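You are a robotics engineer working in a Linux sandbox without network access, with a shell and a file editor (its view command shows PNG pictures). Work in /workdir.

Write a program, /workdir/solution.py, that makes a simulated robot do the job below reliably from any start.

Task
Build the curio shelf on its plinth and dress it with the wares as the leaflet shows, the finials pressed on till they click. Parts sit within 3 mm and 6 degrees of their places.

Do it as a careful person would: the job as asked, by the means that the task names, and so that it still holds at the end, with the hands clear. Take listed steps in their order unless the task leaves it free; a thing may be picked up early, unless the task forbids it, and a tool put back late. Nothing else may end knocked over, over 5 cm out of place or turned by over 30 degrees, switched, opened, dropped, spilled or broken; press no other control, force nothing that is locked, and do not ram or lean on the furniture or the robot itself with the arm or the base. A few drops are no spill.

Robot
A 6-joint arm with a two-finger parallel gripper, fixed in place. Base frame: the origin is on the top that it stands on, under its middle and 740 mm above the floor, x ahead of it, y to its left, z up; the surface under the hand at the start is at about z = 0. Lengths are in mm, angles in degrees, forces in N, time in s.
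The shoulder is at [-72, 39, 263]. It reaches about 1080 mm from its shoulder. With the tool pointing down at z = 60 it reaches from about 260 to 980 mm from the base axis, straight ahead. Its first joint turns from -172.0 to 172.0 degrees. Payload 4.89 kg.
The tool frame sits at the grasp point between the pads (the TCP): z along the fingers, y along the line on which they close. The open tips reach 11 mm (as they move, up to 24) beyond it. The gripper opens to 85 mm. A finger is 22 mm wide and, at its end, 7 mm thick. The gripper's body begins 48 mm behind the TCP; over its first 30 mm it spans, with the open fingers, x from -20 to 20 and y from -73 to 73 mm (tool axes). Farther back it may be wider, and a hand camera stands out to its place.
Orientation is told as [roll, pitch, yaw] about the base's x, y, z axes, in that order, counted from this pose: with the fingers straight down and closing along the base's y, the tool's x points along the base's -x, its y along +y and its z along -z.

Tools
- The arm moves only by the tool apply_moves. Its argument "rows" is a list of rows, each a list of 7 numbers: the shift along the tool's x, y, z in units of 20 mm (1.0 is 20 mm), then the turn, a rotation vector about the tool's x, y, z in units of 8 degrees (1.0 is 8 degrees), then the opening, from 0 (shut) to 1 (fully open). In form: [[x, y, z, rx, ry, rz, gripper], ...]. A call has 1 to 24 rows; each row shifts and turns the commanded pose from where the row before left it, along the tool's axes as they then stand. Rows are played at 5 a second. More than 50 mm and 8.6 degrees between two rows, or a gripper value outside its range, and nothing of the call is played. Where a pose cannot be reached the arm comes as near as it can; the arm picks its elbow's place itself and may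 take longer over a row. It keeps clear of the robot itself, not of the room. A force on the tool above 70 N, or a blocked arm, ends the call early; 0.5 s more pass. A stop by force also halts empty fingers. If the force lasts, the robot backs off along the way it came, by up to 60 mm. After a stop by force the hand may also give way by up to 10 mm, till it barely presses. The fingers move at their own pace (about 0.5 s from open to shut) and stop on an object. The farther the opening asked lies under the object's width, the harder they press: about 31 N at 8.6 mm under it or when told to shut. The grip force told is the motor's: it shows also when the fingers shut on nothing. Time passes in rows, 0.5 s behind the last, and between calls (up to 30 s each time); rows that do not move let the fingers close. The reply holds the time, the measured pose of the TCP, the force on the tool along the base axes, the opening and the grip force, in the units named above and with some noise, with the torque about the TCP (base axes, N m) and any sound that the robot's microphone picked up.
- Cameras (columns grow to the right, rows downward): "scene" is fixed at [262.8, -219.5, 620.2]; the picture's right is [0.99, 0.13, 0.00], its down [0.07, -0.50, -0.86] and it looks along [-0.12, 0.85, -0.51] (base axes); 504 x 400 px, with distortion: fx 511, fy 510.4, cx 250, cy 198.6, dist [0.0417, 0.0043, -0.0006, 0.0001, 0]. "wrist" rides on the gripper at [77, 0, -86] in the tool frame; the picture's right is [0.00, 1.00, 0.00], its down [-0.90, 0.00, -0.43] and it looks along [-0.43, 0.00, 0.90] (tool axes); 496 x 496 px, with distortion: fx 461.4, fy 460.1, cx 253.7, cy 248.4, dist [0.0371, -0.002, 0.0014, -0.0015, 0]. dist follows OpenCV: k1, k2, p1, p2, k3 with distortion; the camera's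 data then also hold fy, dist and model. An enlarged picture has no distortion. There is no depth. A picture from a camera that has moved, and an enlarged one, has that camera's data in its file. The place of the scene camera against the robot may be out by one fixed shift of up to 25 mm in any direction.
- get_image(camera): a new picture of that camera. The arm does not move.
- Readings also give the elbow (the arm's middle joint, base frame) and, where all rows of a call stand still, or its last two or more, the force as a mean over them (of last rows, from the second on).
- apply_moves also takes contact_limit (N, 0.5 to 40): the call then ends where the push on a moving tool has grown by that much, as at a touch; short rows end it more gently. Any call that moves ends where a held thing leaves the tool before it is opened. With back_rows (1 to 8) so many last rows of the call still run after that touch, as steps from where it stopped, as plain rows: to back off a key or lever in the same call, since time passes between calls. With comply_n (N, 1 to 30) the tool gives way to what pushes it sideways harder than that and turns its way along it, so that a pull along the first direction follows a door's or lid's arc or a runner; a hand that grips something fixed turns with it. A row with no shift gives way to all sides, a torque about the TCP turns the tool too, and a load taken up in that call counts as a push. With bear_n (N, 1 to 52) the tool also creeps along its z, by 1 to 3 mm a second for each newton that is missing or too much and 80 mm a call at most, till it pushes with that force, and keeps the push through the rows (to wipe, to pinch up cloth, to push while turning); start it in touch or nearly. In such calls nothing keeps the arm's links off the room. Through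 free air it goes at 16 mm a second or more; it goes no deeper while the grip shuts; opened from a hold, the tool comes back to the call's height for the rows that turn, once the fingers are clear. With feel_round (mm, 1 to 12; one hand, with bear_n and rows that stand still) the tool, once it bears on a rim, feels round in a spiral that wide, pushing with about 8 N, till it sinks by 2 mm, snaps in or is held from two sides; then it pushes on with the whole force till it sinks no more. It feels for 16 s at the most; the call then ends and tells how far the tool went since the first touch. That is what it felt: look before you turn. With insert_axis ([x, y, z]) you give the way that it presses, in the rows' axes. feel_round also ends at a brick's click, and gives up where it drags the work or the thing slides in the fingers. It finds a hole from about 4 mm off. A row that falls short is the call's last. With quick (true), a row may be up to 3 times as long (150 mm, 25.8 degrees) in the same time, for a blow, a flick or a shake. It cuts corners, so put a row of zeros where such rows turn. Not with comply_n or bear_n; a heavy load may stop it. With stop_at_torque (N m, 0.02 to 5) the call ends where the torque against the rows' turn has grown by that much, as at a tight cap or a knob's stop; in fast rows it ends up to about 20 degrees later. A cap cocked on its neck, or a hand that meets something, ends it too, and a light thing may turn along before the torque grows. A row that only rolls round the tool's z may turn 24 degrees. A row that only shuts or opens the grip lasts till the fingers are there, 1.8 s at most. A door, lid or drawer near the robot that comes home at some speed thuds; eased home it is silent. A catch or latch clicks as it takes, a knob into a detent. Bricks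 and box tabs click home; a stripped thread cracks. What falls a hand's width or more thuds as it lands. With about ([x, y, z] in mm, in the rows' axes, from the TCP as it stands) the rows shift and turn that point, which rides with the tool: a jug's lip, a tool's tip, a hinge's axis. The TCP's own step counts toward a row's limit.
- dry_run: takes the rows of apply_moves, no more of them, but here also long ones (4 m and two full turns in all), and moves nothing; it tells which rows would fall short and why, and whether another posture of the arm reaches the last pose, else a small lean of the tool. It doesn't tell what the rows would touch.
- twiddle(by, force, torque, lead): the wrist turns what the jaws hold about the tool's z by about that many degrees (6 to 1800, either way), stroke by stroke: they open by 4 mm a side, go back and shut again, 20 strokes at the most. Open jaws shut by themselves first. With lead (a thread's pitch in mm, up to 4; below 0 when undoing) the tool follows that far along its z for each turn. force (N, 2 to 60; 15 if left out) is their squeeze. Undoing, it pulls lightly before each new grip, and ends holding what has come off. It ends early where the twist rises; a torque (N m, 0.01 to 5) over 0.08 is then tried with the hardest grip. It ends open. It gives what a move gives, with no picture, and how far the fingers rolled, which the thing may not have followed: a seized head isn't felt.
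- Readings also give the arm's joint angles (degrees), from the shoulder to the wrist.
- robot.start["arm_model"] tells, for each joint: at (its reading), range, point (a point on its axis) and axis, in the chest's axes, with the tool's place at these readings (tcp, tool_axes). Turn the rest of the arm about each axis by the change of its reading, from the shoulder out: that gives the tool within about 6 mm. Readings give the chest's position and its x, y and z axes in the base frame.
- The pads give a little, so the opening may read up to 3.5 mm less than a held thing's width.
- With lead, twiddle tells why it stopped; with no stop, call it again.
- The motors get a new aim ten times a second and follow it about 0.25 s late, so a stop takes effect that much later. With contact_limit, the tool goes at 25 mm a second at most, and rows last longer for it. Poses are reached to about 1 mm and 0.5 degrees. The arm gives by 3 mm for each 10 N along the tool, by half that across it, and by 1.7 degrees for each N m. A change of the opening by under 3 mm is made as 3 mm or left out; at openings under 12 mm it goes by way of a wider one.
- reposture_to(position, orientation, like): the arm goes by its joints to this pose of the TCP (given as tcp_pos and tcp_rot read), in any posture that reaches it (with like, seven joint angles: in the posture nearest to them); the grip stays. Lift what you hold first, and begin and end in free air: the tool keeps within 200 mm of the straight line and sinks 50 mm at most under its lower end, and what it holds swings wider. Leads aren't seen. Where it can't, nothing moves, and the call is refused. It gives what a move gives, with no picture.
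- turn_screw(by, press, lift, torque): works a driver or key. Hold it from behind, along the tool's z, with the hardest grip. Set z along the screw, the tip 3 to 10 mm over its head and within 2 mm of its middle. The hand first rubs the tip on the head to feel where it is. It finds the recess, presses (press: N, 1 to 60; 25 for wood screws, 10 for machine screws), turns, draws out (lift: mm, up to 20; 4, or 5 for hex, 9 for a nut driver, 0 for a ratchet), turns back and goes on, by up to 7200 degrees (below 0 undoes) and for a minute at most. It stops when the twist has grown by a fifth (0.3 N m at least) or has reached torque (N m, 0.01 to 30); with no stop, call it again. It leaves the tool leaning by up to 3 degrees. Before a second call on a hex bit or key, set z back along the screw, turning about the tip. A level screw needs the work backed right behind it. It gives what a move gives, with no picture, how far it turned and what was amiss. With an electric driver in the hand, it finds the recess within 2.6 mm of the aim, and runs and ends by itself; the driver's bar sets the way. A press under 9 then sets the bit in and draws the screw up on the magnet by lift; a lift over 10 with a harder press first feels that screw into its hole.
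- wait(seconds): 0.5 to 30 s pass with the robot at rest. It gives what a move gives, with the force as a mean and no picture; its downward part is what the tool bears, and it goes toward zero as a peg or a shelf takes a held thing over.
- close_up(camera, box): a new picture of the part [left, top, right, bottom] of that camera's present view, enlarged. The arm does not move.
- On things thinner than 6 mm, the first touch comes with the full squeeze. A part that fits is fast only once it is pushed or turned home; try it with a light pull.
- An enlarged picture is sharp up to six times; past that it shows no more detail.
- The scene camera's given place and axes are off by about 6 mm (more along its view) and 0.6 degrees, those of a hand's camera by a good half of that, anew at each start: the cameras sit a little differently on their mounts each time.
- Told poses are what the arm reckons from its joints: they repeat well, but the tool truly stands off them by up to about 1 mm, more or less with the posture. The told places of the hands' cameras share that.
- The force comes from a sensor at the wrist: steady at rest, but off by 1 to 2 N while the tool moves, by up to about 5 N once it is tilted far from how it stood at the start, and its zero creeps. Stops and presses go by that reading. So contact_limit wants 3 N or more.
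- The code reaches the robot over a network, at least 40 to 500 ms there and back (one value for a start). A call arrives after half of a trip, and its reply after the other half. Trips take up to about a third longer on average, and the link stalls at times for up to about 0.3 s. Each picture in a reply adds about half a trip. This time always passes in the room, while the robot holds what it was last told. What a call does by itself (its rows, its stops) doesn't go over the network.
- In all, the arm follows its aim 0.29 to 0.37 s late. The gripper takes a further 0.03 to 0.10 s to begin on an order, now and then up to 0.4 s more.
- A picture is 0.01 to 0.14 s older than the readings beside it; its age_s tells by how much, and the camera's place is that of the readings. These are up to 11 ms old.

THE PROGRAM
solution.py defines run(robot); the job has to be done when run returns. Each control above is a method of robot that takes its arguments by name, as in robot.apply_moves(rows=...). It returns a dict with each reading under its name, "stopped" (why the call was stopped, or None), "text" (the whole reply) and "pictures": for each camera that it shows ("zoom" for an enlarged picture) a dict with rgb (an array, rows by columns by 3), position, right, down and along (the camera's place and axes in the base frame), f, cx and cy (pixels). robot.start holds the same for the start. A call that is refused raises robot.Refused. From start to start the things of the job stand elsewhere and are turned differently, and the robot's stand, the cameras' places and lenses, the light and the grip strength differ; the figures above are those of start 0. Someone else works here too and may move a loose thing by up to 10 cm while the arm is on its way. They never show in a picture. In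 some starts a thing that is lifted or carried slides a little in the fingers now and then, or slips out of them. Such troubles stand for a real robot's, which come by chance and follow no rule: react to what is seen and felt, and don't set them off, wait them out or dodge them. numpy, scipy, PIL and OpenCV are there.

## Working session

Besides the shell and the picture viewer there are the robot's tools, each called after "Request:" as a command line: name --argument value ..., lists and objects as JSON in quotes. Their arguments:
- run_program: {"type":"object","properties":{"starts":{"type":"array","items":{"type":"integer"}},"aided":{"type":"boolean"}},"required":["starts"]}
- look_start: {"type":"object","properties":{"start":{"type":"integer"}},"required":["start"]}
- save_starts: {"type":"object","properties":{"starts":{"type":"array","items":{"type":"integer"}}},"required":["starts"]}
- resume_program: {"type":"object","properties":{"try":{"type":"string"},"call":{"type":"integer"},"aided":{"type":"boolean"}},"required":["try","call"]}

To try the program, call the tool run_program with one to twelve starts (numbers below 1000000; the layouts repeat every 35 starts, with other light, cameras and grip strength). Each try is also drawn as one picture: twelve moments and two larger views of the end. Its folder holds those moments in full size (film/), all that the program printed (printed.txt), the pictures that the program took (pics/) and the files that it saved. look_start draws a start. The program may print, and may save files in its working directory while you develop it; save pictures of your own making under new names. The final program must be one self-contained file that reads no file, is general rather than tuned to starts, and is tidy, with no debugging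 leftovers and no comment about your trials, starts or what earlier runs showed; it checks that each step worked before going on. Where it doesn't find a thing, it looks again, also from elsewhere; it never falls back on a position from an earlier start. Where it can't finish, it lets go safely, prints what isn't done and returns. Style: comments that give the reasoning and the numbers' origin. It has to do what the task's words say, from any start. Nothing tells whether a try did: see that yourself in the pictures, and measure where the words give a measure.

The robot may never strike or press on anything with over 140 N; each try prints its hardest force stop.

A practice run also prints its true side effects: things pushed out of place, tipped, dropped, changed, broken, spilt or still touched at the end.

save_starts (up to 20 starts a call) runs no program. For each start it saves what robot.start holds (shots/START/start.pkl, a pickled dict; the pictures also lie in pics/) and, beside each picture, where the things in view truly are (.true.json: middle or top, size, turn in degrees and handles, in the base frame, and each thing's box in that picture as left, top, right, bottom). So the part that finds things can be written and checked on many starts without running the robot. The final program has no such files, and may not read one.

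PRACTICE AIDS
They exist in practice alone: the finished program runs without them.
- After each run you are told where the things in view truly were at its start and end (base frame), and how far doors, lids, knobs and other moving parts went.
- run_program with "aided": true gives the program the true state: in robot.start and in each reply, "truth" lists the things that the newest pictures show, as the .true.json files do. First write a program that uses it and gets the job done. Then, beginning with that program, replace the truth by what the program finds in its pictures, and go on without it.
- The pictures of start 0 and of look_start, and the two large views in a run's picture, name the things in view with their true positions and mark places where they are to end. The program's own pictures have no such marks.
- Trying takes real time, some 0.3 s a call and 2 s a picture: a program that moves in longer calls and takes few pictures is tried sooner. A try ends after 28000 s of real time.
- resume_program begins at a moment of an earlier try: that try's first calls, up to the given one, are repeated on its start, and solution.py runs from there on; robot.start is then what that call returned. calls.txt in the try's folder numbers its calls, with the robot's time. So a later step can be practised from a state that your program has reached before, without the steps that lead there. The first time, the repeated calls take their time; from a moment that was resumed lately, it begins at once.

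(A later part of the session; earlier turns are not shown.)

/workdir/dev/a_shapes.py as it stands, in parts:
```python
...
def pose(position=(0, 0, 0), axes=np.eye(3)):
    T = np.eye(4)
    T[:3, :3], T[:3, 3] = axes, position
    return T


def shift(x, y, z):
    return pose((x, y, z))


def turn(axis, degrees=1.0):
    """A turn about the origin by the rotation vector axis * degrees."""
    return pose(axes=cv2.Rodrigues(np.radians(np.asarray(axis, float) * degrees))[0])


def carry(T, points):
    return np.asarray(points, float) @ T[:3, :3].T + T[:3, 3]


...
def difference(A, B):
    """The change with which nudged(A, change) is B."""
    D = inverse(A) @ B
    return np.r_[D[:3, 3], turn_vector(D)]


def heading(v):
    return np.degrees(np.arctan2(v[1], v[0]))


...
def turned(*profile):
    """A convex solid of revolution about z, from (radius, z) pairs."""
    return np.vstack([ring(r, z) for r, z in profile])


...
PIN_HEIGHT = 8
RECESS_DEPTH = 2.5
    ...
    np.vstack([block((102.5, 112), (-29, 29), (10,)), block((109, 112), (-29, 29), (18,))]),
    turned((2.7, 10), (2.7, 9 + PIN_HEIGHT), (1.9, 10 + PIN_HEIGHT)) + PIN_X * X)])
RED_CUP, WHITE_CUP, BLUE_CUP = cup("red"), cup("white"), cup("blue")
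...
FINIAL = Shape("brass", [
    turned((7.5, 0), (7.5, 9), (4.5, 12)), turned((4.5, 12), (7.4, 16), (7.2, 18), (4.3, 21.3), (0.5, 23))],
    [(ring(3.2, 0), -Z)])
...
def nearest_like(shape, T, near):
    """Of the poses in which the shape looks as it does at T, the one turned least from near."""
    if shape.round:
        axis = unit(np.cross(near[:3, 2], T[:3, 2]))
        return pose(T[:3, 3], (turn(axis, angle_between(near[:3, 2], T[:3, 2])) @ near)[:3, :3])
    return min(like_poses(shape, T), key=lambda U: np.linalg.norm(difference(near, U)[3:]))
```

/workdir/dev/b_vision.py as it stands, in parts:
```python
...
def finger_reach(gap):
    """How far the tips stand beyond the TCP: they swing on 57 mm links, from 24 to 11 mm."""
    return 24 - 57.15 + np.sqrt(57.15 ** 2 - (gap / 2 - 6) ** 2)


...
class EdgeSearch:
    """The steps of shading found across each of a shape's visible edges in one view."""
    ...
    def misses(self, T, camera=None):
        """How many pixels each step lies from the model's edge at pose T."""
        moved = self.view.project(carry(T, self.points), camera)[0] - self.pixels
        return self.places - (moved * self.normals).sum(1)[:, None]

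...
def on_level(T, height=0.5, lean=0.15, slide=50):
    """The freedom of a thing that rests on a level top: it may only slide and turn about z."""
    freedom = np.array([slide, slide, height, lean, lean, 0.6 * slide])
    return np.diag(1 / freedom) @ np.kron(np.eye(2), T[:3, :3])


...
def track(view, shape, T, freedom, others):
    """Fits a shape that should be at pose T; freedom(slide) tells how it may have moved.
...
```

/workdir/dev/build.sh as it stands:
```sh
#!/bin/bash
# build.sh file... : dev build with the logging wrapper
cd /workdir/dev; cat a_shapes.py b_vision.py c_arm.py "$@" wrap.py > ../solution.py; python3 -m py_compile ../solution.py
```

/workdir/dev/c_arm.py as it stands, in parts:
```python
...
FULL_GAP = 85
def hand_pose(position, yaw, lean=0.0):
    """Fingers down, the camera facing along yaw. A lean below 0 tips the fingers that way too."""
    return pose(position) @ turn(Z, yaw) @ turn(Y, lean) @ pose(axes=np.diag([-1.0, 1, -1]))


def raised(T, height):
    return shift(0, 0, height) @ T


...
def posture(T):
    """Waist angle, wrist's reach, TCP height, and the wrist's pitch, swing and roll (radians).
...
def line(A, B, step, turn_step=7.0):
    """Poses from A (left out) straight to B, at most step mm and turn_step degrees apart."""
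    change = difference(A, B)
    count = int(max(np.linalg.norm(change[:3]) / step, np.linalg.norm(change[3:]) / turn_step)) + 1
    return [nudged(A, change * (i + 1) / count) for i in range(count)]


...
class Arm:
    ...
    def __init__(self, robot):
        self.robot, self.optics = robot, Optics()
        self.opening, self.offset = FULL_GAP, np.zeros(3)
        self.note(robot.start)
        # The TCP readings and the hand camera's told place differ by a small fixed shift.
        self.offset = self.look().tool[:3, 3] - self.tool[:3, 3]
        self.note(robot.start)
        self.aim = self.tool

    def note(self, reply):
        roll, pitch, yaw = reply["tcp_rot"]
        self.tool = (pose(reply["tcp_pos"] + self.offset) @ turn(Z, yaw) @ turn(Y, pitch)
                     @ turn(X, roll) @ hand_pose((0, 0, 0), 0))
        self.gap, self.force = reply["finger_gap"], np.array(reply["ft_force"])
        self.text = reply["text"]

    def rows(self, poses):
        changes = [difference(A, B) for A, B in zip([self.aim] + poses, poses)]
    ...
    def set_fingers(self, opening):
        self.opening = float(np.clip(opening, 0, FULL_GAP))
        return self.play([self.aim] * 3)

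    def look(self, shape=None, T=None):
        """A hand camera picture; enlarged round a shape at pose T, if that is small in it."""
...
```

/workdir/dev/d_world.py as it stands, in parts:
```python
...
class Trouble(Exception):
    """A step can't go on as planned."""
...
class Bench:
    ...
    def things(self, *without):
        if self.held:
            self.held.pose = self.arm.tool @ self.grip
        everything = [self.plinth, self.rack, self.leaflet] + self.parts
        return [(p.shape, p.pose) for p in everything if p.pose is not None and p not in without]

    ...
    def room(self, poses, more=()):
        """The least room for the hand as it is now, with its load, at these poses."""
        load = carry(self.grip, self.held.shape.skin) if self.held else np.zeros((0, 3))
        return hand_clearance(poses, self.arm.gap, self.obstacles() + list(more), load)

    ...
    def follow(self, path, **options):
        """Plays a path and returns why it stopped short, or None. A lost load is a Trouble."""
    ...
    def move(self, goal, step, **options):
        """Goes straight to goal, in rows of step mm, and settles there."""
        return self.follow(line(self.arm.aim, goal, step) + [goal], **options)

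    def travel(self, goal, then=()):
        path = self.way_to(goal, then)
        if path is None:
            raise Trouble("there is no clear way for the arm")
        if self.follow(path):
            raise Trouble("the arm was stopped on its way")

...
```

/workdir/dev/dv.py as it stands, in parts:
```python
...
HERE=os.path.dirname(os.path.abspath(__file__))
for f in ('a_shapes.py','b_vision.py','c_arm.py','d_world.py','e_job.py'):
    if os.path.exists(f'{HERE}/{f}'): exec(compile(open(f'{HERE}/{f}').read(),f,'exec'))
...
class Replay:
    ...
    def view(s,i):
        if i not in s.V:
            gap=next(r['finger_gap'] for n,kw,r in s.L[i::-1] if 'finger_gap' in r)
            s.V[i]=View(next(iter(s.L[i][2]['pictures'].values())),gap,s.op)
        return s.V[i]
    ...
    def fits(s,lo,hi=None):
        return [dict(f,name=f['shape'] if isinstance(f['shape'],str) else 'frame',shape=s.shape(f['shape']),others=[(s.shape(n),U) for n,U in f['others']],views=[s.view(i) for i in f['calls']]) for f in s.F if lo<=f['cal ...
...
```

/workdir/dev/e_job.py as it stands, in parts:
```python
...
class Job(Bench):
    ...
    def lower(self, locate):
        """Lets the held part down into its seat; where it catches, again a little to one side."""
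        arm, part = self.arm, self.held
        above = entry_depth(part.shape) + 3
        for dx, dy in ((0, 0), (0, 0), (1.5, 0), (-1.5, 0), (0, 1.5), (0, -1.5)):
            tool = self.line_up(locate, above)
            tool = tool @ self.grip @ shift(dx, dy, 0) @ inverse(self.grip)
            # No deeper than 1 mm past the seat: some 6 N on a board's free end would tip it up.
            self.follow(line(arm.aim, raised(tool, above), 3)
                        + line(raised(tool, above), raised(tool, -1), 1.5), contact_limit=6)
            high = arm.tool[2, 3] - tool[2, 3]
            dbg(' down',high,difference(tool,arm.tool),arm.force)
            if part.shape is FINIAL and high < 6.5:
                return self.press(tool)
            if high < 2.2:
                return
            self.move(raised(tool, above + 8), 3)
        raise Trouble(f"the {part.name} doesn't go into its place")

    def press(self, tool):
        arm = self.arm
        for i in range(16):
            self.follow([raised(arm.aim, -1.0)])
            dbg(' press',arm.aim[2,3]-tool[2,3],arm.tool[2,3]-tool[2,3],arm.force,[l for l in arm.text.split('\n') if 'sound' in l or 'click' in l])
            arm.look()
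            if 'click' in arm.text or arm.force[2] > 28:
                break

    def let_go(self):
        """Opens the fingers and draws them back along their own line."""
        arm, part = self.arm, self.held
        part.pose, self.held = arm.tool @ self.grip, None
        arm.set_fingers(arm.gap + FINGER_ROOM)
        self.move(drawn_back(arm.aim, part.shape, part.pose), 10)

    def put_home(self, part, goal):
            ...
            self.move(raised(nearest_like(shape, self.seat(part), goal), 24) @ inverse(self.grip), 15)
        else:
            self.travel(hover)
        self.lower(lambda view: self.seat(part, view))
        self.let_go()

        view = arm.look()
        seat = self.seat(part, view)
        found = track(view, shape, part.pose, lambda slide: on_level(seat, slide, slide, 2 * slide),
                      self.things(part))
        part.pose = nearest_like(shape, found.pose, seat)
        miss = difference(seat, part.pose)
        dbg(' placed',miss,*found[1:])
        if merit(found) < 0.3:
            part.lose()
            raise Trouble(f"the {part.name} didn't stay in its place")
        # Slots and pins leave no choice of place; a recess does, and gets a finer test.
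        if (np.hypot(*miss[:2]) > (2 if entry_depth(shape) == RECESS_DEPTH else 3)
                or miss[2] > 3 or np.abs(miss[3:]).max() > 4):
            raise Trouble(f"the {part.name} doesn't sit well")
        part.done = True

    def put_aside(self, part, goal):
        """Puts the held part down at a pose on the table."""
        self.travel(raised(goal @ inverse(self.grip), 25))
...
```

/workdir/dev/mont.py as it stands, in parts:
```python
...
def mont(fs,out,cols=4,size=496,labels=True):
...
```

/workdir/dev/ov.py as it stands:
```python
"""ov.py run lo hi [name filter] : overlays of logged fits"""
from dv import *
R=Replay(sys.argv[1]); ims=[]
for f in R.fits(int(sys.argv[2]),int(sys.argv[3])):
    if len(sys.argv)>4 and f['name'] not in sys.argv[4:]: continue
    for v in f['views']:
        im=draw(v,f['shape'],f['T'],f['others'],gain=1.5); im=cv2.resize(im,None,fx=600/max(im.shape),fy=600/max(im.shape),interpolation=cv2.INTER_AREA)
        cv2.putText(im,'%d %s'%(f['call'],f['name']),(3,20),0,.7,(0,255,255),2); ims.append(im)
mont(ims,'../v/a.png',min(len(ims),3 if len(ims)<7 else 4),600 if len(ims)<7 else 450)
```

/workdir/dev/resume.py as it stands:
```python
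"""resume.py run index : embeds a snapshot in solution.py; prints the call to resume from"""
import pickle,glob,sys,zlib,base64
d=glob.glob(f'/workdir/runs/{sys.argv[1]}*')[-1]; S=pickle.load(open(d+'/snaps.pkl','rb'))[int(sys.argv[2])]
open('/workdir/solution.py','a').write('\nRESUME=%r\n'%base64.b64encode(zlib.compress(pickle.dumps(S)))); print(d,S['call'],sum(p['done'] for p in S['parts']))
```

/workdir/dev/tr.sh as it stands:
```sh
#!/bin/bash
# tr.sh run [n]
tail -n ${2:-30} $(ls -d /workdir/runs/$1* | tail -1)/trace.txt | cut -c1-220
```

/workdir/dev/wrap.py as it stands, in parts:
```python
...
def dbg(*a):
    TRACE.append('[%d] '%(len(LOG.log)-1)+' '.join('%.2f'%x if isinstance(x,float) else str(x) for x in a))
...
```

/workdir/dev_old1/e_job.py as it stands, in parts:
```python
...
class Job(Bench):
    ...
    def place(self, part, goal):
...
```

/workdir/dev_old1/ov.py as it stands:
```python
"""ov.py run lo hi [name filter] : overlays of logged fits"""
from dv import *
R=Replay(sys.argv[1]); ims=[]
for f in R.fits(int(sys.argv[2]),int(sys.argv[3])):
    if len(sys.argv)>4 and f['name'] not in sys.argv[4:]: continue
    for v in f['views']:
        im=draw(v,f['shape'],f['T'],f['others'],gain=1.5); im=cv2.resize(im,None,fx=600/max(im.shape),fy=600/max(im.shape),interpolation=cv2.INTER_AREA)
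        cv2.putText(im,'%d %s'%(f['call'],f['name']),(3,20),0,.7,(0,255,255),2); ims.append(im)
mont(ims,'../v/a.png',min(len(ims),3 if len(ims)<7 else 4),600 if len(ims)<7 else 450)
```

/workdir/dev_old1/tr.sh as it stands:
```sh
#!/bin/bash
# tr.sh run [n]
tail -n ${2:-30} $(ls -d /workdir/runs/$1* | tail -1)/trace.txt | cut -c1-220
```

View /workdir/v/a.png

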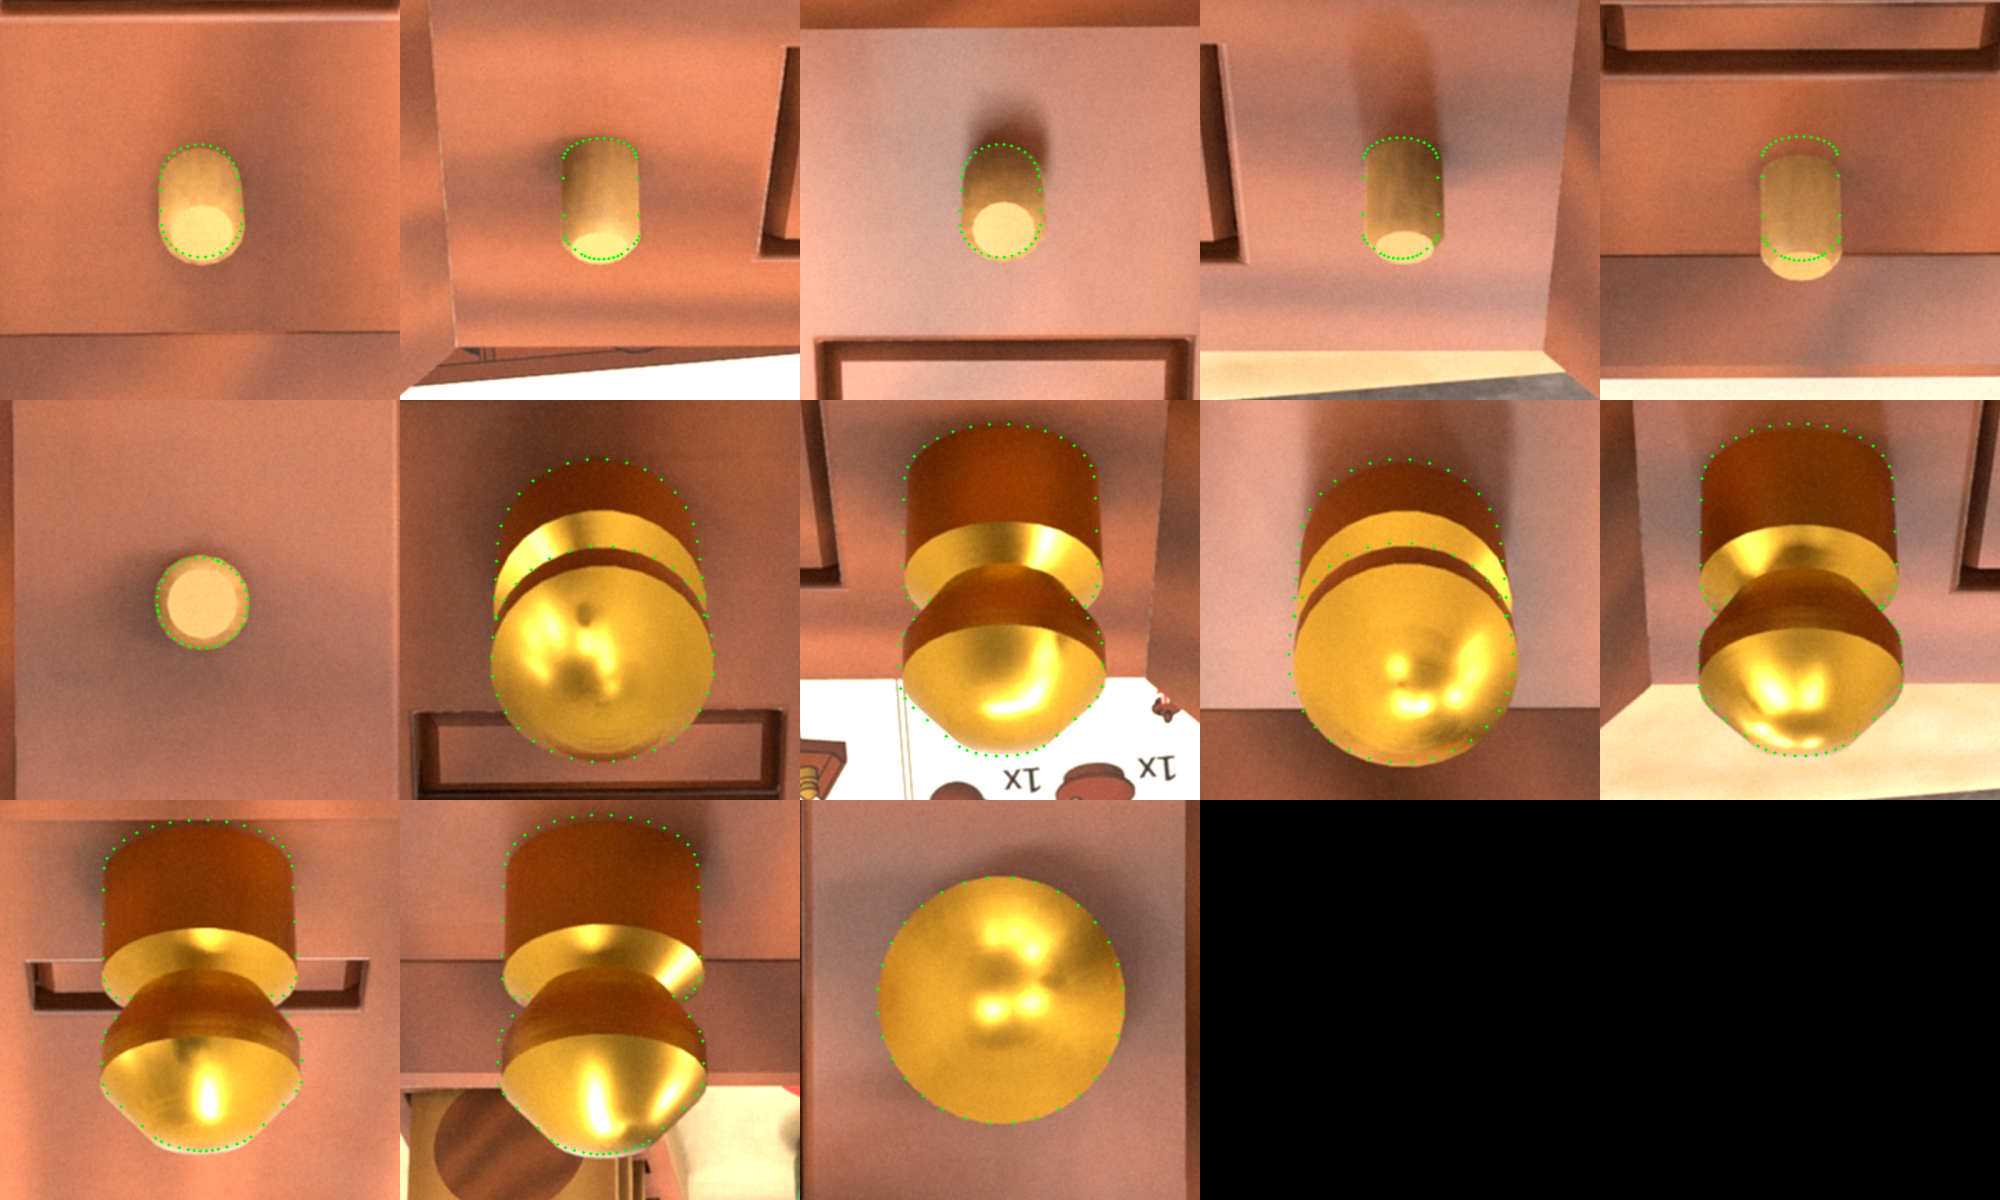

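```bash
cd /workdir/dev; python3 - <<'E'
import re
def sub(f,a,b,n=1):
    s=open(f).read(); assert s.count(a)>=1,(f,a); open(f,'w').write(s.replace(a,b) if n==0 else s.replace(a,b,n))
sub('a_shapes.py','''    turned((7.5, 0), (7.5, 9), (4.5, 12)), turned((4.5, 12), (7.4, 16), (7.2, 18), (4.3, 21.3), (0.5, 23))],''',
'''    turned((7.5, 0), (7.5, 9), (4.8, 11.7)),
    turned((4.8, 11.7), (7.3, 15.8), (7.5, 18), (4.1, 22), (1, 23))],''')
sub('a_shapes.py','turned((2.7, 10), (2.7, 9 + PIN_HEIGHT), (1.9, 10 + PIN_HEIGHT))','turned((3, 10), (3, 9 + PIN_HEIGHT), (2, 10 + PIN_HEIGHT))')
sub('c_arm.py','''        self.text = reply["text"]
''','''        self.text = reply["text"]
        self.clicks += "snap" in str(reply.get("heard"))
''')
sub('c_arm.py','''        self.opening, self.offset = FULL_GAP, np.zeros(3)''','''        self.opening, self.offset, self.clicks = FULL_GAP, np.zeros(3), 0''')
s=open('e_job.py').read()
a=s.index('    def press(self, tool):'); b=s.index('    def let_go(self):')
s=s[:a]+'''    def press(self, part):
        """Presses a finial onto its pin with one fingertip, till it clicks.

        It stands outside the uprights, where the push would tip the board up. So the hand is
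        rolled till the other fingertip is 4.5 mm over the board's middle, to hold that down: the
        finial's last 1.2 mm and the give of the wrist take up the rest.
        """
        arm, top = self.arm, carry(part.pose, FINIAL.high * Z)
        outward = heading(self.plinth.pose[:3, 0] * (part.place[0, 3] + 20))
        tip = FULL_GAP / 2 + 3.7
        roll = np.degrees(np.arcsin((FINIAL.high[2] + RECESS_DEPTH - 4.5) / (2 * tip)))
        tools = [hand_pose(top, outward - 90 * side) @ turn(X, -side * roll)
                 @ shift(0, -side * tip, -finger_reach(FULL_GAP)) for side in (1, -1)]
        arm.set_fingers(FULL_GAP)
        tool = min(tools, key=lambda T: abs(posture(T)[5]) + 10 * (self.room([raised(T, 15)]) < 5))
        self.travel(raised(tool, 25), [tool])
        self.move(raised(tool, 3), 6, contact_limit=5)
        clicks = arm.clicks
        while arm.clicks == clicks and arm.force[2] < 40 and arm.aim[2, 3] > tool[2, 3] - 20:
            self.follow([raised(arm.aim, -1.5)])
            dbg(' press',arm.aim[2,3]-tool[2,3],difference(tool,arm.tool),arm.force,arm.gap,arm.clicks); arm.look()
        self.follow(line(arm.aim, raised(tool, 3), 1.5) + line(raised(tool, 3), raised(tool, 30), 9))
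        if arm.clicks == clicks:
            raise Trouble(f"the {part.name} didn't click")

'''+s[b:]
s=s.replace('''            if part.shape is FINIAL and high < 6.5:
                return self.press(tool)
            if high < 2.2:''','''            if high < (4 if part.shape is FINIAL else 2.2):''')
s=s.replace('''        found = track(view, shape, part.pose, lambda slide: on_level(seat, slide, slide, 2 * slide),
                      self.things(part))''','''        seat = nearest_like(shape, seat, part.pose)
        found = track(view, shape, seat, lambda slide: on_level(seat, slide, slide, 2 * slide),
                      self.things(part))''')
s=s.replace('''            raise Trouble(f"the {part.name} doesn't sit well")
''','''            raise Trouble(f"the {part.name} doesn't sit well")
        if shape is FINIAL:
            part.pose = seat
            self.press(part)
''')
open('e_job.py','w').write(s)
E
./build.sh d_world.py e_job.py; python3 resume.py 027 2
```

```text
/workdir/runs/027_start27 43 13
```

Request:
resume_program --try "027_start27" --call 344 --aided true

```text
start 27: the program ran to its end; ended at 887 s after 202 calls; force stops 0; side effects: none; picture: runs/029_start27/film.png
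truly, at the start (base frame, mm): shelf plinth middle [262.0, -525.0, 11.0], turned -99.0 degrees; medium upright middle [385.0, -234.0, 48.0], turned -90.0 degrees; medium upright middle [385.0, -298.0, 48.0], turned -90.0 degrees; tallest upright middle [385.0, -170.0, 73.0], turned -90.0 degrees; short upright middle [385.0, -330.0, 38.0], turned -90.0 degrees; tall upright middle [385.0, -202.0, 63.0], turned -90.0 degrees; short upright middle [385.0, -266.0, 38.0], turned -90.0 degrees; long shelf board middle [268.0, -797.0, 5.0], turned -117.0 degrees; short shelf board middle [397.0, -766.0, 5.0], turned -75.0 degrees; top shelf board middle [420.0, -492.0, 9.0], turned 81.0 degrees; show cup middle [262.0, -281.0, 14.0], turned -155.0 degrees; bud vase middle [176.0, -310.0, 40.0], turned -88.0 degrees; show teapot middle [117.0, -515.0, 25.0], turned 141.0 degrees; show teapot lid middle [70.0, -665.0, 14.0], turned 131.0 degrees; brass finial middle [166.0, -728.0, 8.0], turned -130.0 degrees; brass finial middle [31.0, -476.0, 8.0], turned 16.0 degrees
truly, at the end (base frame, mm): shelf plinth middle [262.0, -525.0, 11.0], turned -99.0 degrees; medium upright middle [281.0, -407.0, 52.0], turned -99.0 degrees; medium upright middle [262.0, -525.0, 52.0], turned -99.0 degrees; tallest upright middle [242.0, -644.0, 77.0], turned -99.0 degrees; short upright middle [253.0, -576.0, 162.0], turned -100.0 degrees; tall upright middle [277.0, -435.0, 137.0], turned -100.0 degrees; short upright middle [258.0, -548.0, 112.0], turned -100.0 degrees; long shelf board middle [269.0, -478.0, 87.0], turned -100.0 degrees; short shelf board middle [250.0, -597.0, 137.0], turned -100.0 degrees; top shelf board middle [265.0, -505.0, 191.0], turned 80.0 degrees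; show cup middle [272.0, -466.0, 33.0], turned 40.0 degrees; show cup middle [269.0, -478.0, 104.0], turned 25.0 degrees; show cup middle [248.0, -612.0, 153.0], turned -176.0 degrees; bud vase middle [251.0, -587.0, 59.0], turned 52.0 degrees; show teapot middle [266.0, -499.0, 214.0], turned -100.0 degrees; show teapot lid middle [265.0, -505.0, 243.0], turned 145.0 degrees
calls 203 real 162 cpu 28
```

```bash
cd /workdir/dev; ./tr.sh 029 130 | grep -v refit | cut -c1-170
```

```text
[34]  bearer [ 0.05 -0.05  0.05  0.   -0.   -0.04] 0.93 0.9812329 191.61
[34]  miss [-0.32  1.02 -0.14  0.23  0.14 -0.  ]
[36]  held [ 0.01  0.02  0.01  0.02 -0.01 -0.  ] 0.82 0.90151143 28.72
[36]  shelf [ 0.12 -0.36  0.02 -0.01  0.    0.08] 0.83 1.0 829.32
[36]  bearer [-0.1  -0.07  0.05  0.   -0.   -0.06] 0.95 1.0 191.61
[36]  miss [ 0.56  0.35 -0.12 -0.06 -0.24  0.  ]
[37] stop stopped in row 6: the force on the tool changed by as much as was asked; the commanded pos [ 277.14 -412.23  227.95] [ 0.3 -0.6  0.2] 14.90
[37]  down 8.93 [-0.41 -0.57 -8.92 -0.2  -0.14 -0.03] [ 0.3 -0.6  0.2]
[39]  held [ 0.   -0.07  0.02 -0.04 -0.01  0.  ] 0.87 0.94456375 28.72
[39]  shelf [-0.04  0.12  0.02 -0.    0.01 -0.1 ] 0.87 0.9995115 814.33
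[39]  bearer [-0.04  0.01  0.    0.   -0.    0.02] 0.95 0.9689065 197.68
[39]  miss [-2.04  0.47  7.14  0.22  0.13 -0.  ]
[41]  held [-0.01  0.09 -0.02  0.07  0.   -0.  ] 0.85 0.88195616 28.72
[41]  shelf [ 0.16  0.05 -0.11 -0.01 -0.01  0.02] 0.80 0.9958818 823.76
[41]  bearer [-0.05 -0.04  0.02  0.   -0.01 -0.02] 0.95 0.9818508 191.62
[41]  miss [-0.4   0.72 -0.16  0.29  0.12 -0.  ]
[42] stop stopped in row 6: the force on the tool changed by as much as was asked; the commanded pos [ 280.14 -411.53  227.95] [ 0.  -0.5  0.3] 14.90
[42]  down 9.01 [-0.36  0.19 -9.01 -0.22 -0.11 -0.03] [ 0.  -0.5  0.3]
[44]  held [-0.02 -0.01  0.02  0.01  0.   -0.  ] 0.82 0.93868256 28.72
[44]  shelf [-0.11 -0.04 -0.11 -0.   -0.   -0.  ] 0.84 1.0 814.02
[44]  bearer [-0.    0.04 -0.02 -0.   -0.01  0.02] 0.92 0.98386437 195.16
[44]  miss [-0.34  1.79  7.4   0.3   0.14 -0.  ]
[46]  held [ 0.02  0.04  0.03  0.05 -0.   -0.  ] 0.82 0.8992736 28.72
[46]  shelf [-0.08  0.01 -0.07 -0.   -0.    0.01] 0.78 0.99903846 829.28
[46]  bearer [-0.02 -0.07  0.06  0.   -0.   -0.01] 0.95 1.0 191.61
[46]  miss [ 0.01  0.24 -0.86  0.06 -0.27 -0.  ]
[47] stop stopped in row 9: the force on the tool changed by as much as was asked; the commanded pos [ 278.84 -414.23  221.25] [0.  0.1 1.6] 14.90
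[47]  down 2.52 [-0.45  0.01 -2.51 -0.23 -0.05 -0.06] [0.  0.1 1.6]
[50]  shelf [ 0.04 -0.56  0.31  0.    0.   -0.23] 0.85 1.0 1010.84
[50]  bearer [-0.09  0.74 -0.04 -0.   -0.01  0.42] 0.88 0.9986796 433.24
[50]  placed [ 0.29 -2.22  0.62 -1.82 -0.48  0.  ] 0.97 0.9856773 78.53
[55]  press 1.58 [-0.16  1.   -1.58 -0.06  0.19  0.08] [-0.5  0.2 -0.2] 84.80 0
[57]  press 0.27 [-0.31  0.44 -0.38 -0.16  0.19  0.08] [-0.6  0.2  1.7] 85.10 0
[59]  press -1.23 [-0.33  0.25 -0.01 -0.36  0.19  0.08] [-0.5  0.3  4.1] 85.10 0
[61]  press -2.73 [-0.33  0.09  0.67 -0.56  0.19  0.08] [-0.5  0.8  6.4] 85.10 0
[63]  press -4.23 [-0.44 -0.1   1.14 -0.66  0.19  0.08] [-0.6  1.2  9.1] 85.50 0
[65]  press -5.73 [-0.42 -0.1   1.55 -0.76  0.19  0.08] [-0.4  1.4 12.6] 85.50 0
[67]  press -7.23 [-0.49 -0.73  2.53 -0.86  0.19  0.08] [-0.7  1.2 13.9] 85.50 1
[72] == right finial aside [ 173.35 -716.53    7.42] [ 549.66 -101.17    7.42] [  -0.   90. -143.] [ -0.  90. -49.]
[78]  at grip [0.09 0.56 0.32 0.3  0.21 0.39]
[79]  gap 14.90 15 [-0.1 -0.3  0.4]
[81]  held [-0.06 -0.54  0.06 -0.05  0.04 -0.15] 1.00 0.92114437 29.43
[85]  held [-0.13 -0.15  0.11 -0.    0.1  -0.04] 1.00 0.94164765 29.39
[87] stop stopped in row 7: the force on the tool changed by as much as was asked; the commanded pos [ 533.14 -107.33   25.25] [0.3 0.5 0.5] 14.90
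[87]  aside [ 0.75  0.   -0.41 -0.03  0.16  0.1 ] [0.3 0.5 0.5]
[93] == right finial aside [ 549.52 -100.87    7.36] [499.1 -28.2   0. ] [-16.  57. -63.] [28. 42. 54.]
[99]  at grip [-0.96 -0.98  1.15 -0.05  0.11  0.35]
[101]  gap 14.90 15 [ 0.8 -0.2 -0.4]
[103]  held [-0.39 -0.27 -0.29 -0.05  0.29 -0.08] 0.72 0.87059444 36.10
[107]  held [-0.07  0.   -0.09 -0.03  0.3   0.01] 0.96 0.8974831 36.09
[109] stop stopped in row 7: the force on the tool changed by as much as was asked; the commanded pos [489.44 -45.03  22.85] [-0.8  0.3 -1.4] 14.90
[109]  aside [-0.6   0.28  1.15 -0.18  0.22 -0.09] [-0.8  0.3 -1.4]
[115] == right finial home [499.47 -27.82   0.1 ] [ 247.99 -594.17  191.97] [ 0. 90. 19.] [ 0. 90. 15.]
[121]  at grip [ 0.11  0.57  0.85 -0.03 -0.05  0.32]
[122]  gap 14.90 15 [ 0.  -0.8  0.2]
[124]  held [ 0.55 -0.32  0.17 -0.11 -0.17  0.  ] 0.96 0.9003104 30.08
[128]  held [ 0.11 -0.04 -0.05 -0.05 -0.01  0.  ] 0.93 0.87370974 28.77
[128]  shelf [-0.2   0.76  0.21 -0.01 -0.    0.01] 0.96 0.98120373 329.60
[128]  bearer [-0.29  0.15 -0.15  0.    0.01  0.04] 0.96 1.0 329.73
[128]  miss [ 0.97 -1.87 11.73 -0.02  0.12  0.  ]
[130]  held [ 0.02 -0.05 -0.03 -0.05  0.01  0.  ] 0.93 0.9113695 28.80
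[130]  shelf [-0.02 -0.22  0.23  0.    0.   -0.05] 1.00 0.98741984 307.49
[130]  bearer [-0.1  -0.05 -0.02  0.    0.    0.05] 1.00 0.99600685 306.91
[130]  miss [ 0.69 -0.42 -0.36  0.2  -0.3  -0.  ]
[131]  down 0.80 [-0.04  0.67 -0.8  -0.17  0.17 -0.1 ] [-0.5  0.   3.9]
[134]  shelf [-0.1   0.09 -0.03 -0.    0.    0.08] 0.98 0.99958694 441.16
[134]  bearer [ 0.18  0.02 -0.04  0.    0.   -0.02] 0.96 0.99557817 389.48
[134]  placed [ 0.18  0.23 -0.03  0.11  0.04 -0.  ] 0.95 0.9996431 78.61
[139]  press 1.69 [-0.39 -0.77 -1.76  0.06 -0.03 -0.12] [ 0.4 -0.8  0.9] 85.10 1
[141]  press 0.14 [-0.39 -0.36 -0.    0.16 -0.03 -0.12] [ 0.7 -1.2  1.4] 85.10 1
[143]  press -1.36 [-0.22 -0.45  0.63  0.36 -0.13 -0.1 ] [ 0.5 -1.   4. ] 85.10 1
[145]  press -2.86 [-0.26 -0.59  0.87  0.46 -0.03 -0.12] [ 0.1 -0.9  5.1] 85.10 1
[147]  press -4.36 [-0.36 -1.01  1.69  0.76 -0.13 -0.1 ] [ 0.  -0.6  7.6] 85.10 1
[149]  press -5.86 [ 0.06 -0.91  1.97  0.86 -0.15 -0.2 ] [ 0.4 -1.   7.9] 85.10 1
[151]  press -7.36 [-0.32 -0.48  3.1   1.16 -0.13 -0.1 ] [-0.4 -1.6 10.3] 85.50 1
[153]  press -8.86 [-0.29 -1.45  3.43  1.26 -0.13 -0.1 ] [-0.1 -1.  12.3] 85.50 1
[155]  press -10.36 [-0.64 -1.59  3.88  1.36 -0.03 -0.12] [-0.6 -0.3 15.5] 85.50 1
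[157]  press -11.86 [-0.46 -0.97  4.45  1.56 -0.13 -0.1 ] [ 0.1 -1.2 17.9] 85.50 2
[162] == teapot home [ 111.18 -508.72   -0.47] [ 264.37 -503.1   189.54] [ -0.  90. 120.] [-0. 90. 17.]
[168]  at grip [-0.57 -0.35  0.55 -0.04  0.23 -0.13]
[169]  gap 62.40 63 [ 0.1 -0.3  0.6]
[171]  held [-0.03 -0.3   0.46  0.06  0.14  0.14] 0.81 0.85592604 302.73
[175]  held [-0.17 -0.04 -0.08 -0.04 -0.22  0.28] 0.83 0.9659032 301.92
[175]  shelf [-0.21 -0.   -0.14 -0.   -0.   -0.05] 0.98 1.0 262.88
[175]  bearer [ 0.1  -0.02  0.06 -0.    0.01  0.02] 1.00 1.0 265.12
[175]  miss [ 0.3   0.03 11.41 -0.2  -0.2  -0.24]
[177]  held [-0.04  0.01 -0.28 -0.06  0.24  0.16] 0.94 0.9606611 301.80
[177]  shelf [-0.01  0.15 -0.09 -0.    0.    0.  ] 1.00 1.0 231.26
[177]  bearer [0.   0.02 0.07 0.   0.01 0.01] 1.00 1.0 231.41
[177]  miss [ 0.05  0.21 -1.    0.11  0.39 -0.1 ]
[178]  down -0.03 [-0.64  0.1   0.03  0.03  0.32  0.09] [ 0.2 -0.4  2.4]
[181]  shelf [-0.02 -0.22 -0.27  0.    0.01  0.01] 0.96 1.0 457.04
[181]  bearer [ 0.02 -0.03 -0.05  0.    0.03 -0.02] 0.97 0.99915004 457.37
[181]  placed [-0.09  0.17  0.38 -0.12  0.29  0.  ] 0.83 0.9593486 449.78
[184] == lid home [  69.03 -662.36    0.05] [ 264.53 -503.16  229.99] [ 0. 90. -8.] [-0. 90. -2.]
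[190]  at grip [-0.18  0.01  0.15 -0.01  0.07  0.1 ]
[191]  gap 12.90 10 [ 0.4 -0.3  1. ]
[193]  held [ 0.2  -0.53  0.15 -0.27 -0.07  0.  ] 0.96 0.98949677 71.56
[196]  held [ 0.03  0.21 -0.06  0.1  -0.02  0.  ] 0.93 0.99015325 65.19
[196]  shelf [-0.04  0.19  0.16  0.    0.    0.02] 0.88 0.99611735 828.04
[196]  bearer [-0.24 -0.08  0.1  -0.01 -0.   -0.08] 0.89 0.969566 291.59
[196]  miss [-0.48  0.69 11.6   0.28 -0.14 -0.  ]
[198]  held [ 0.01  0.05 -0.02 -0.01 -0.02  0.  ] 0.93 0.988971 65.19
[198]  shelf [ 0.19 -0.11  0.19  0.    0.    0.01] 0.88 0.9654631 813.77
[198]  bearer [-0.07 -0.02  0.07 -0.   -0.   -0.1 ] 0.91 0.9878799 252.93
[198]  miss [-0.44  0.74 -0.19  0.28 -0.15 -0.  ]
[199]  down -0.15 [ 0.33 -0.27  0.15 -0.22 -0.22 -0.02] [ 0.  -0.3  0.3]
[202]  shelf [-0.11 -0.25  0.03  0.01 -0.   -0.02] 0.93 0.9960053 901.62
[202]  bearer [-0.09 -0.12 -0.05  0.01 -0.   -0.14] 0.82 1.0 384.12
[202]  placed [ 0.13 -0.32  0.03  0.07 -0.04 -0.  ] 0.71 1.0 134.17
```

View /workdir/runs/029_start27/film.png

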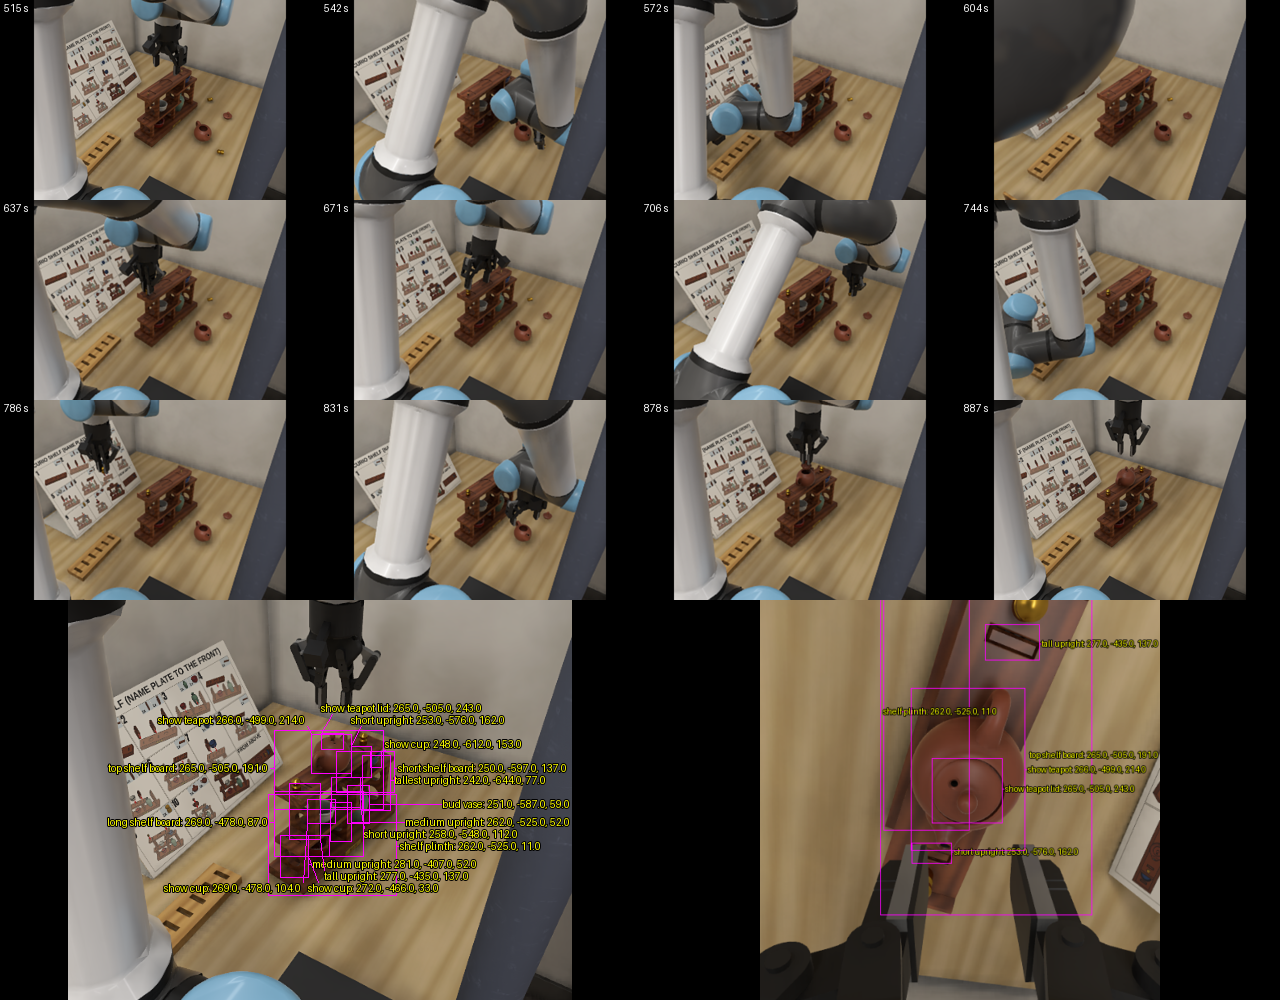

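```bash
cd /workdir/dev; head -48 ../runs/029*/trace.txt | cut -c1-150; python3 ov.py 029 18 18
```

```text
[4]  refit left finial [ 0.08 -0.2   0.   -0.01 -0.   -0.  ] 0.91 0.99508363 80.03
[4] == left finial home [ 549.65 -101.07    0.12] [ 279.59 -412.88  192.74] [ 0. 90. -7.] [ 0. 90. 21.]
[7]  refit left finial [ 0.37 -0.28  0.18  0.02  0.01 -0.  ] 0.98 0.98454386 78.72
[10]  refit left finial [ 0.04 -0.09  0.09 -0.    0.    0.02] 0.97 0.96542585 76.40
[10]  at grip [ 0.38  0.04 -0.07  0.49 -0.02 -0.11]
[11]  gap 14.90 15 [-0.4 -0.3 -0.3]
[13]  held [ 0.19 -0.1   0.33  0.13 -0.03  0.  ] 1.00 0.9515301 30.00
[17]  held [-0.05 -0.04  0.09  0.03  0.02 -0.  ] 0.86 0.95244384 27.32
[17]  shelf [ 0.21 -0.1  -0.13  0.    0.01  0.1 ] 0.81 0.99430585 812.39
[17]  bearer [-0.36 -0.28 -0.22  0.   -0.02 -0.07] 0.88 0.99233955 210.35
[17]  miss [ 0.55  0.01 11.66  0.39 -0.19 -0.  ]
[19]  held [-0.07  0.09  0.03  0.11  0.04 -0.  ] 0.83 0.91914105 27.32
[19]  shelf [-0.07  0.03 -0.21 -0.   -0.   -0.09] 0.89 0.996118 815.85
[19]  bearer [ 0.15 -0.17 -0.08  0.   -0.02 -0.03] 0.94 0.9751863 191.63
[19]  miss [ 0.12  0.21 -0.51  0.08  0.14 -0.  ]
[20] stop stopped in row 6: the force on the tool changed by as much as was asked; the commanded pos [ 279.24 -412.53  228.15] [ 0.1 -0.3  0.8] 14.90
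[20]  down 8.60 [-0.38 -0.08 -8.6   0.19  0.09 -0.03] [ 0.1 -0.3  0.8]
[22]  held [ 0.03  0.02  0.05  0.05 -0.    0.  ] 0.86 0.9457963 27.33
[22]  shelf [ 0.07  0.   -0.02 -0.    0.01  0.05] 0.85 1.0 810.39
[22]  bearer [-0.04 -0.06 -0.02  0.   -0.01 -0.02] 0.92 0.96626335 195.15
[22]  miss [-0.35  0.51  7.29  0.12  0.14 -0.  ]
[24]  held [-0.01  0.05  0.04  0.07  0.01 -0.  ] 0.89 0.9077887 27.34
[24]  shelf [ 0.   -0.1  -0.12 -0.    0.    0.03] 0.86 0.9978332 829.20
[24]  bearer [ 0.02 -0.15 -0.03  0.   -0.01 -0.1 ] 1.00 0.9926771 191.60
[24]  miss [-0.28  0.5  -0.22 -0.1  -0.22  0.  ]
[25] stop stopped in row 6: the force on the tool changed by as much as was asked; the commanded pos [ 279.14 -412.63  227.65] [ 0.2 -0.3  0.6] 14.90
[25]  down 8.40 [-0.41  0.13 -8.4  -0.12 -0.2  -0.03] [ 0.2 -0.3  0.6]
[27]  held [-0.07  0.05  0.02  0.06  0.03 -0.  ] 0.86 0.94617796 27.34
[27]  shelf [ 0.17 -0.02 -0.15 -0.   -0.   -0.09] 0.86 1.0 811.46
[27]  bearer [-0.12 -0.01 -0.03  0.   -0.01 -0.  ] 0.88 0.96488845 193.32
[27]  miss [-0.59  1.92  7.93  0.61 -0.16 -0.  ]
[29]  held [-0.05  0.02  0.03  0.05  0.01 -0.  ] 0.89 0.8730989 27.35
[29]  shelf [ 0.01 -0.05 -0.08 -0.01 -0.    0.05] 0.74 0.9960692 818.22
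[29]  bearer [ 0.01 -0.03  0.03  0.   -0.   -0.04] 0.90 0.9894231 189.11
[29]  miss [-0.83  0.5  -0.45  0.28  0.18 -0.  ]
[30] stop stopped in row 6: the force on the tool changed by as much as was asked; the commanded pos [ 280.24 -412.93  227.55] [-0.2 -0.5  0.1] 14.90
[30]  down 8.61 [-0.2  -0.37 -8.61 -0.09 -0.18 -0.01] [-0.2 -0.5  0.1]
[32]  held [ 0.01 -0.05  0.04 -0.02 -0.01  0.  ] 0.86 0.9518049 27.39
[32]  shelf [-0.37  0.08 -0.06 -0.    0.01 -0.01] 0.86 1.0 820.37
[32]  bearer [ 0.12 -0.03  0.    0.   -0.   -0.  ] 0.93 0.99188477 199.37
[32]  miss [ 1.36  0.73  7.32  0.2   0.12 -0.  ]
[34]  held [-0.06  0.04  0.01  0.05  0.02 -0.  ] 0.86 0.89832956 27.39
[34]  shelf [ 0.3   0.26  0.05 -0.01  0.01 -0.02] 0.84 0.996118 829.02
[34]  bearer [ 0.05 -0.05  0.05  0.   -0.   -0.04] 0.93 0.9812329 191.61
[34]  miss [-0.32  1.02 -0.14  0.23  0.14 -0.  ]
[36]  held [ 0.01  0.02  0.01  0.02 -0.01 -0.  ] 0.82 0.90151143 28.72
[36]  shelf [ 0.12 -0.36  0.02 -0.01  0.    0.08] 0.83 1.0 829.32
[36]  bearer [-0.1  -0.07  0.05  0.   -0.   -0.06] 0.95 1.0 191.61Traceback (most recent call last):
  File "/workdir/dev/ov.py", line 9, in <module>
    mont(ims,'../v/a.png',min(len(ims),3 if len(ims)<7 else 4),600 if len(ims)<7 else 450)
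    ~~~~^^^^^^^^^^^^^^^^^^^^^^^^^^^^^^^^^^^^^^^^^^^^^^^^^^^^^^^^^^^^^^^^^^^^^^^^^^^^^^^^^^
  File "/workdir/dev/mont.py", line 11, in mont
    while len(ims)%cols: ims.append(np.zeros((size,size,3),np.uint8))
          ~~~~~~~~^~~~~
ZeroDivisionError: integer modulo by zero
```

```bash
cd /workdir/dev; python3 - <<'E'
from dv import *
R=Replay('029'); ims=[]
for c in (19,130):
    v=R.view(c); im=np.clip(cv2.resize(v.rgb[...,::-1].copy(),None,fx=4,fy=4,interpolation=cv2.INTER_CUBIC)*1.5,0,255).astype(np.uint8)
    last={}
    for f in R.fits(c): last[f['name']]=f
    for n,f in last.items():
        if n=='frame': continue
        s=EdgeSearch(v,f['shape'],f['T'],f['others'],1.0); T=f['T']
        ok=((np.abs(s.misses(T))<np.maximum(0.6*s.scale,1.3)[:,None])&(s.strength>0)).any(1); px=(s.pixels+.5)*4-.5
        for p,o in zip(px,ok): cv2.circle(im,(int(p[0]*8),int(p[1]*8)),16,(0,255,0) if o else (255,0,255),-1,cv2.LINE_AA,3)
        if n=='FINIAL': m=px.mean(0).astype(int)
    ims.append(im[m[1]-600:m[1]+300,m[0]-450:m[0]+450])
mont(ims,'../v/a.png',2,900)
E
```

```text
(no output)
```

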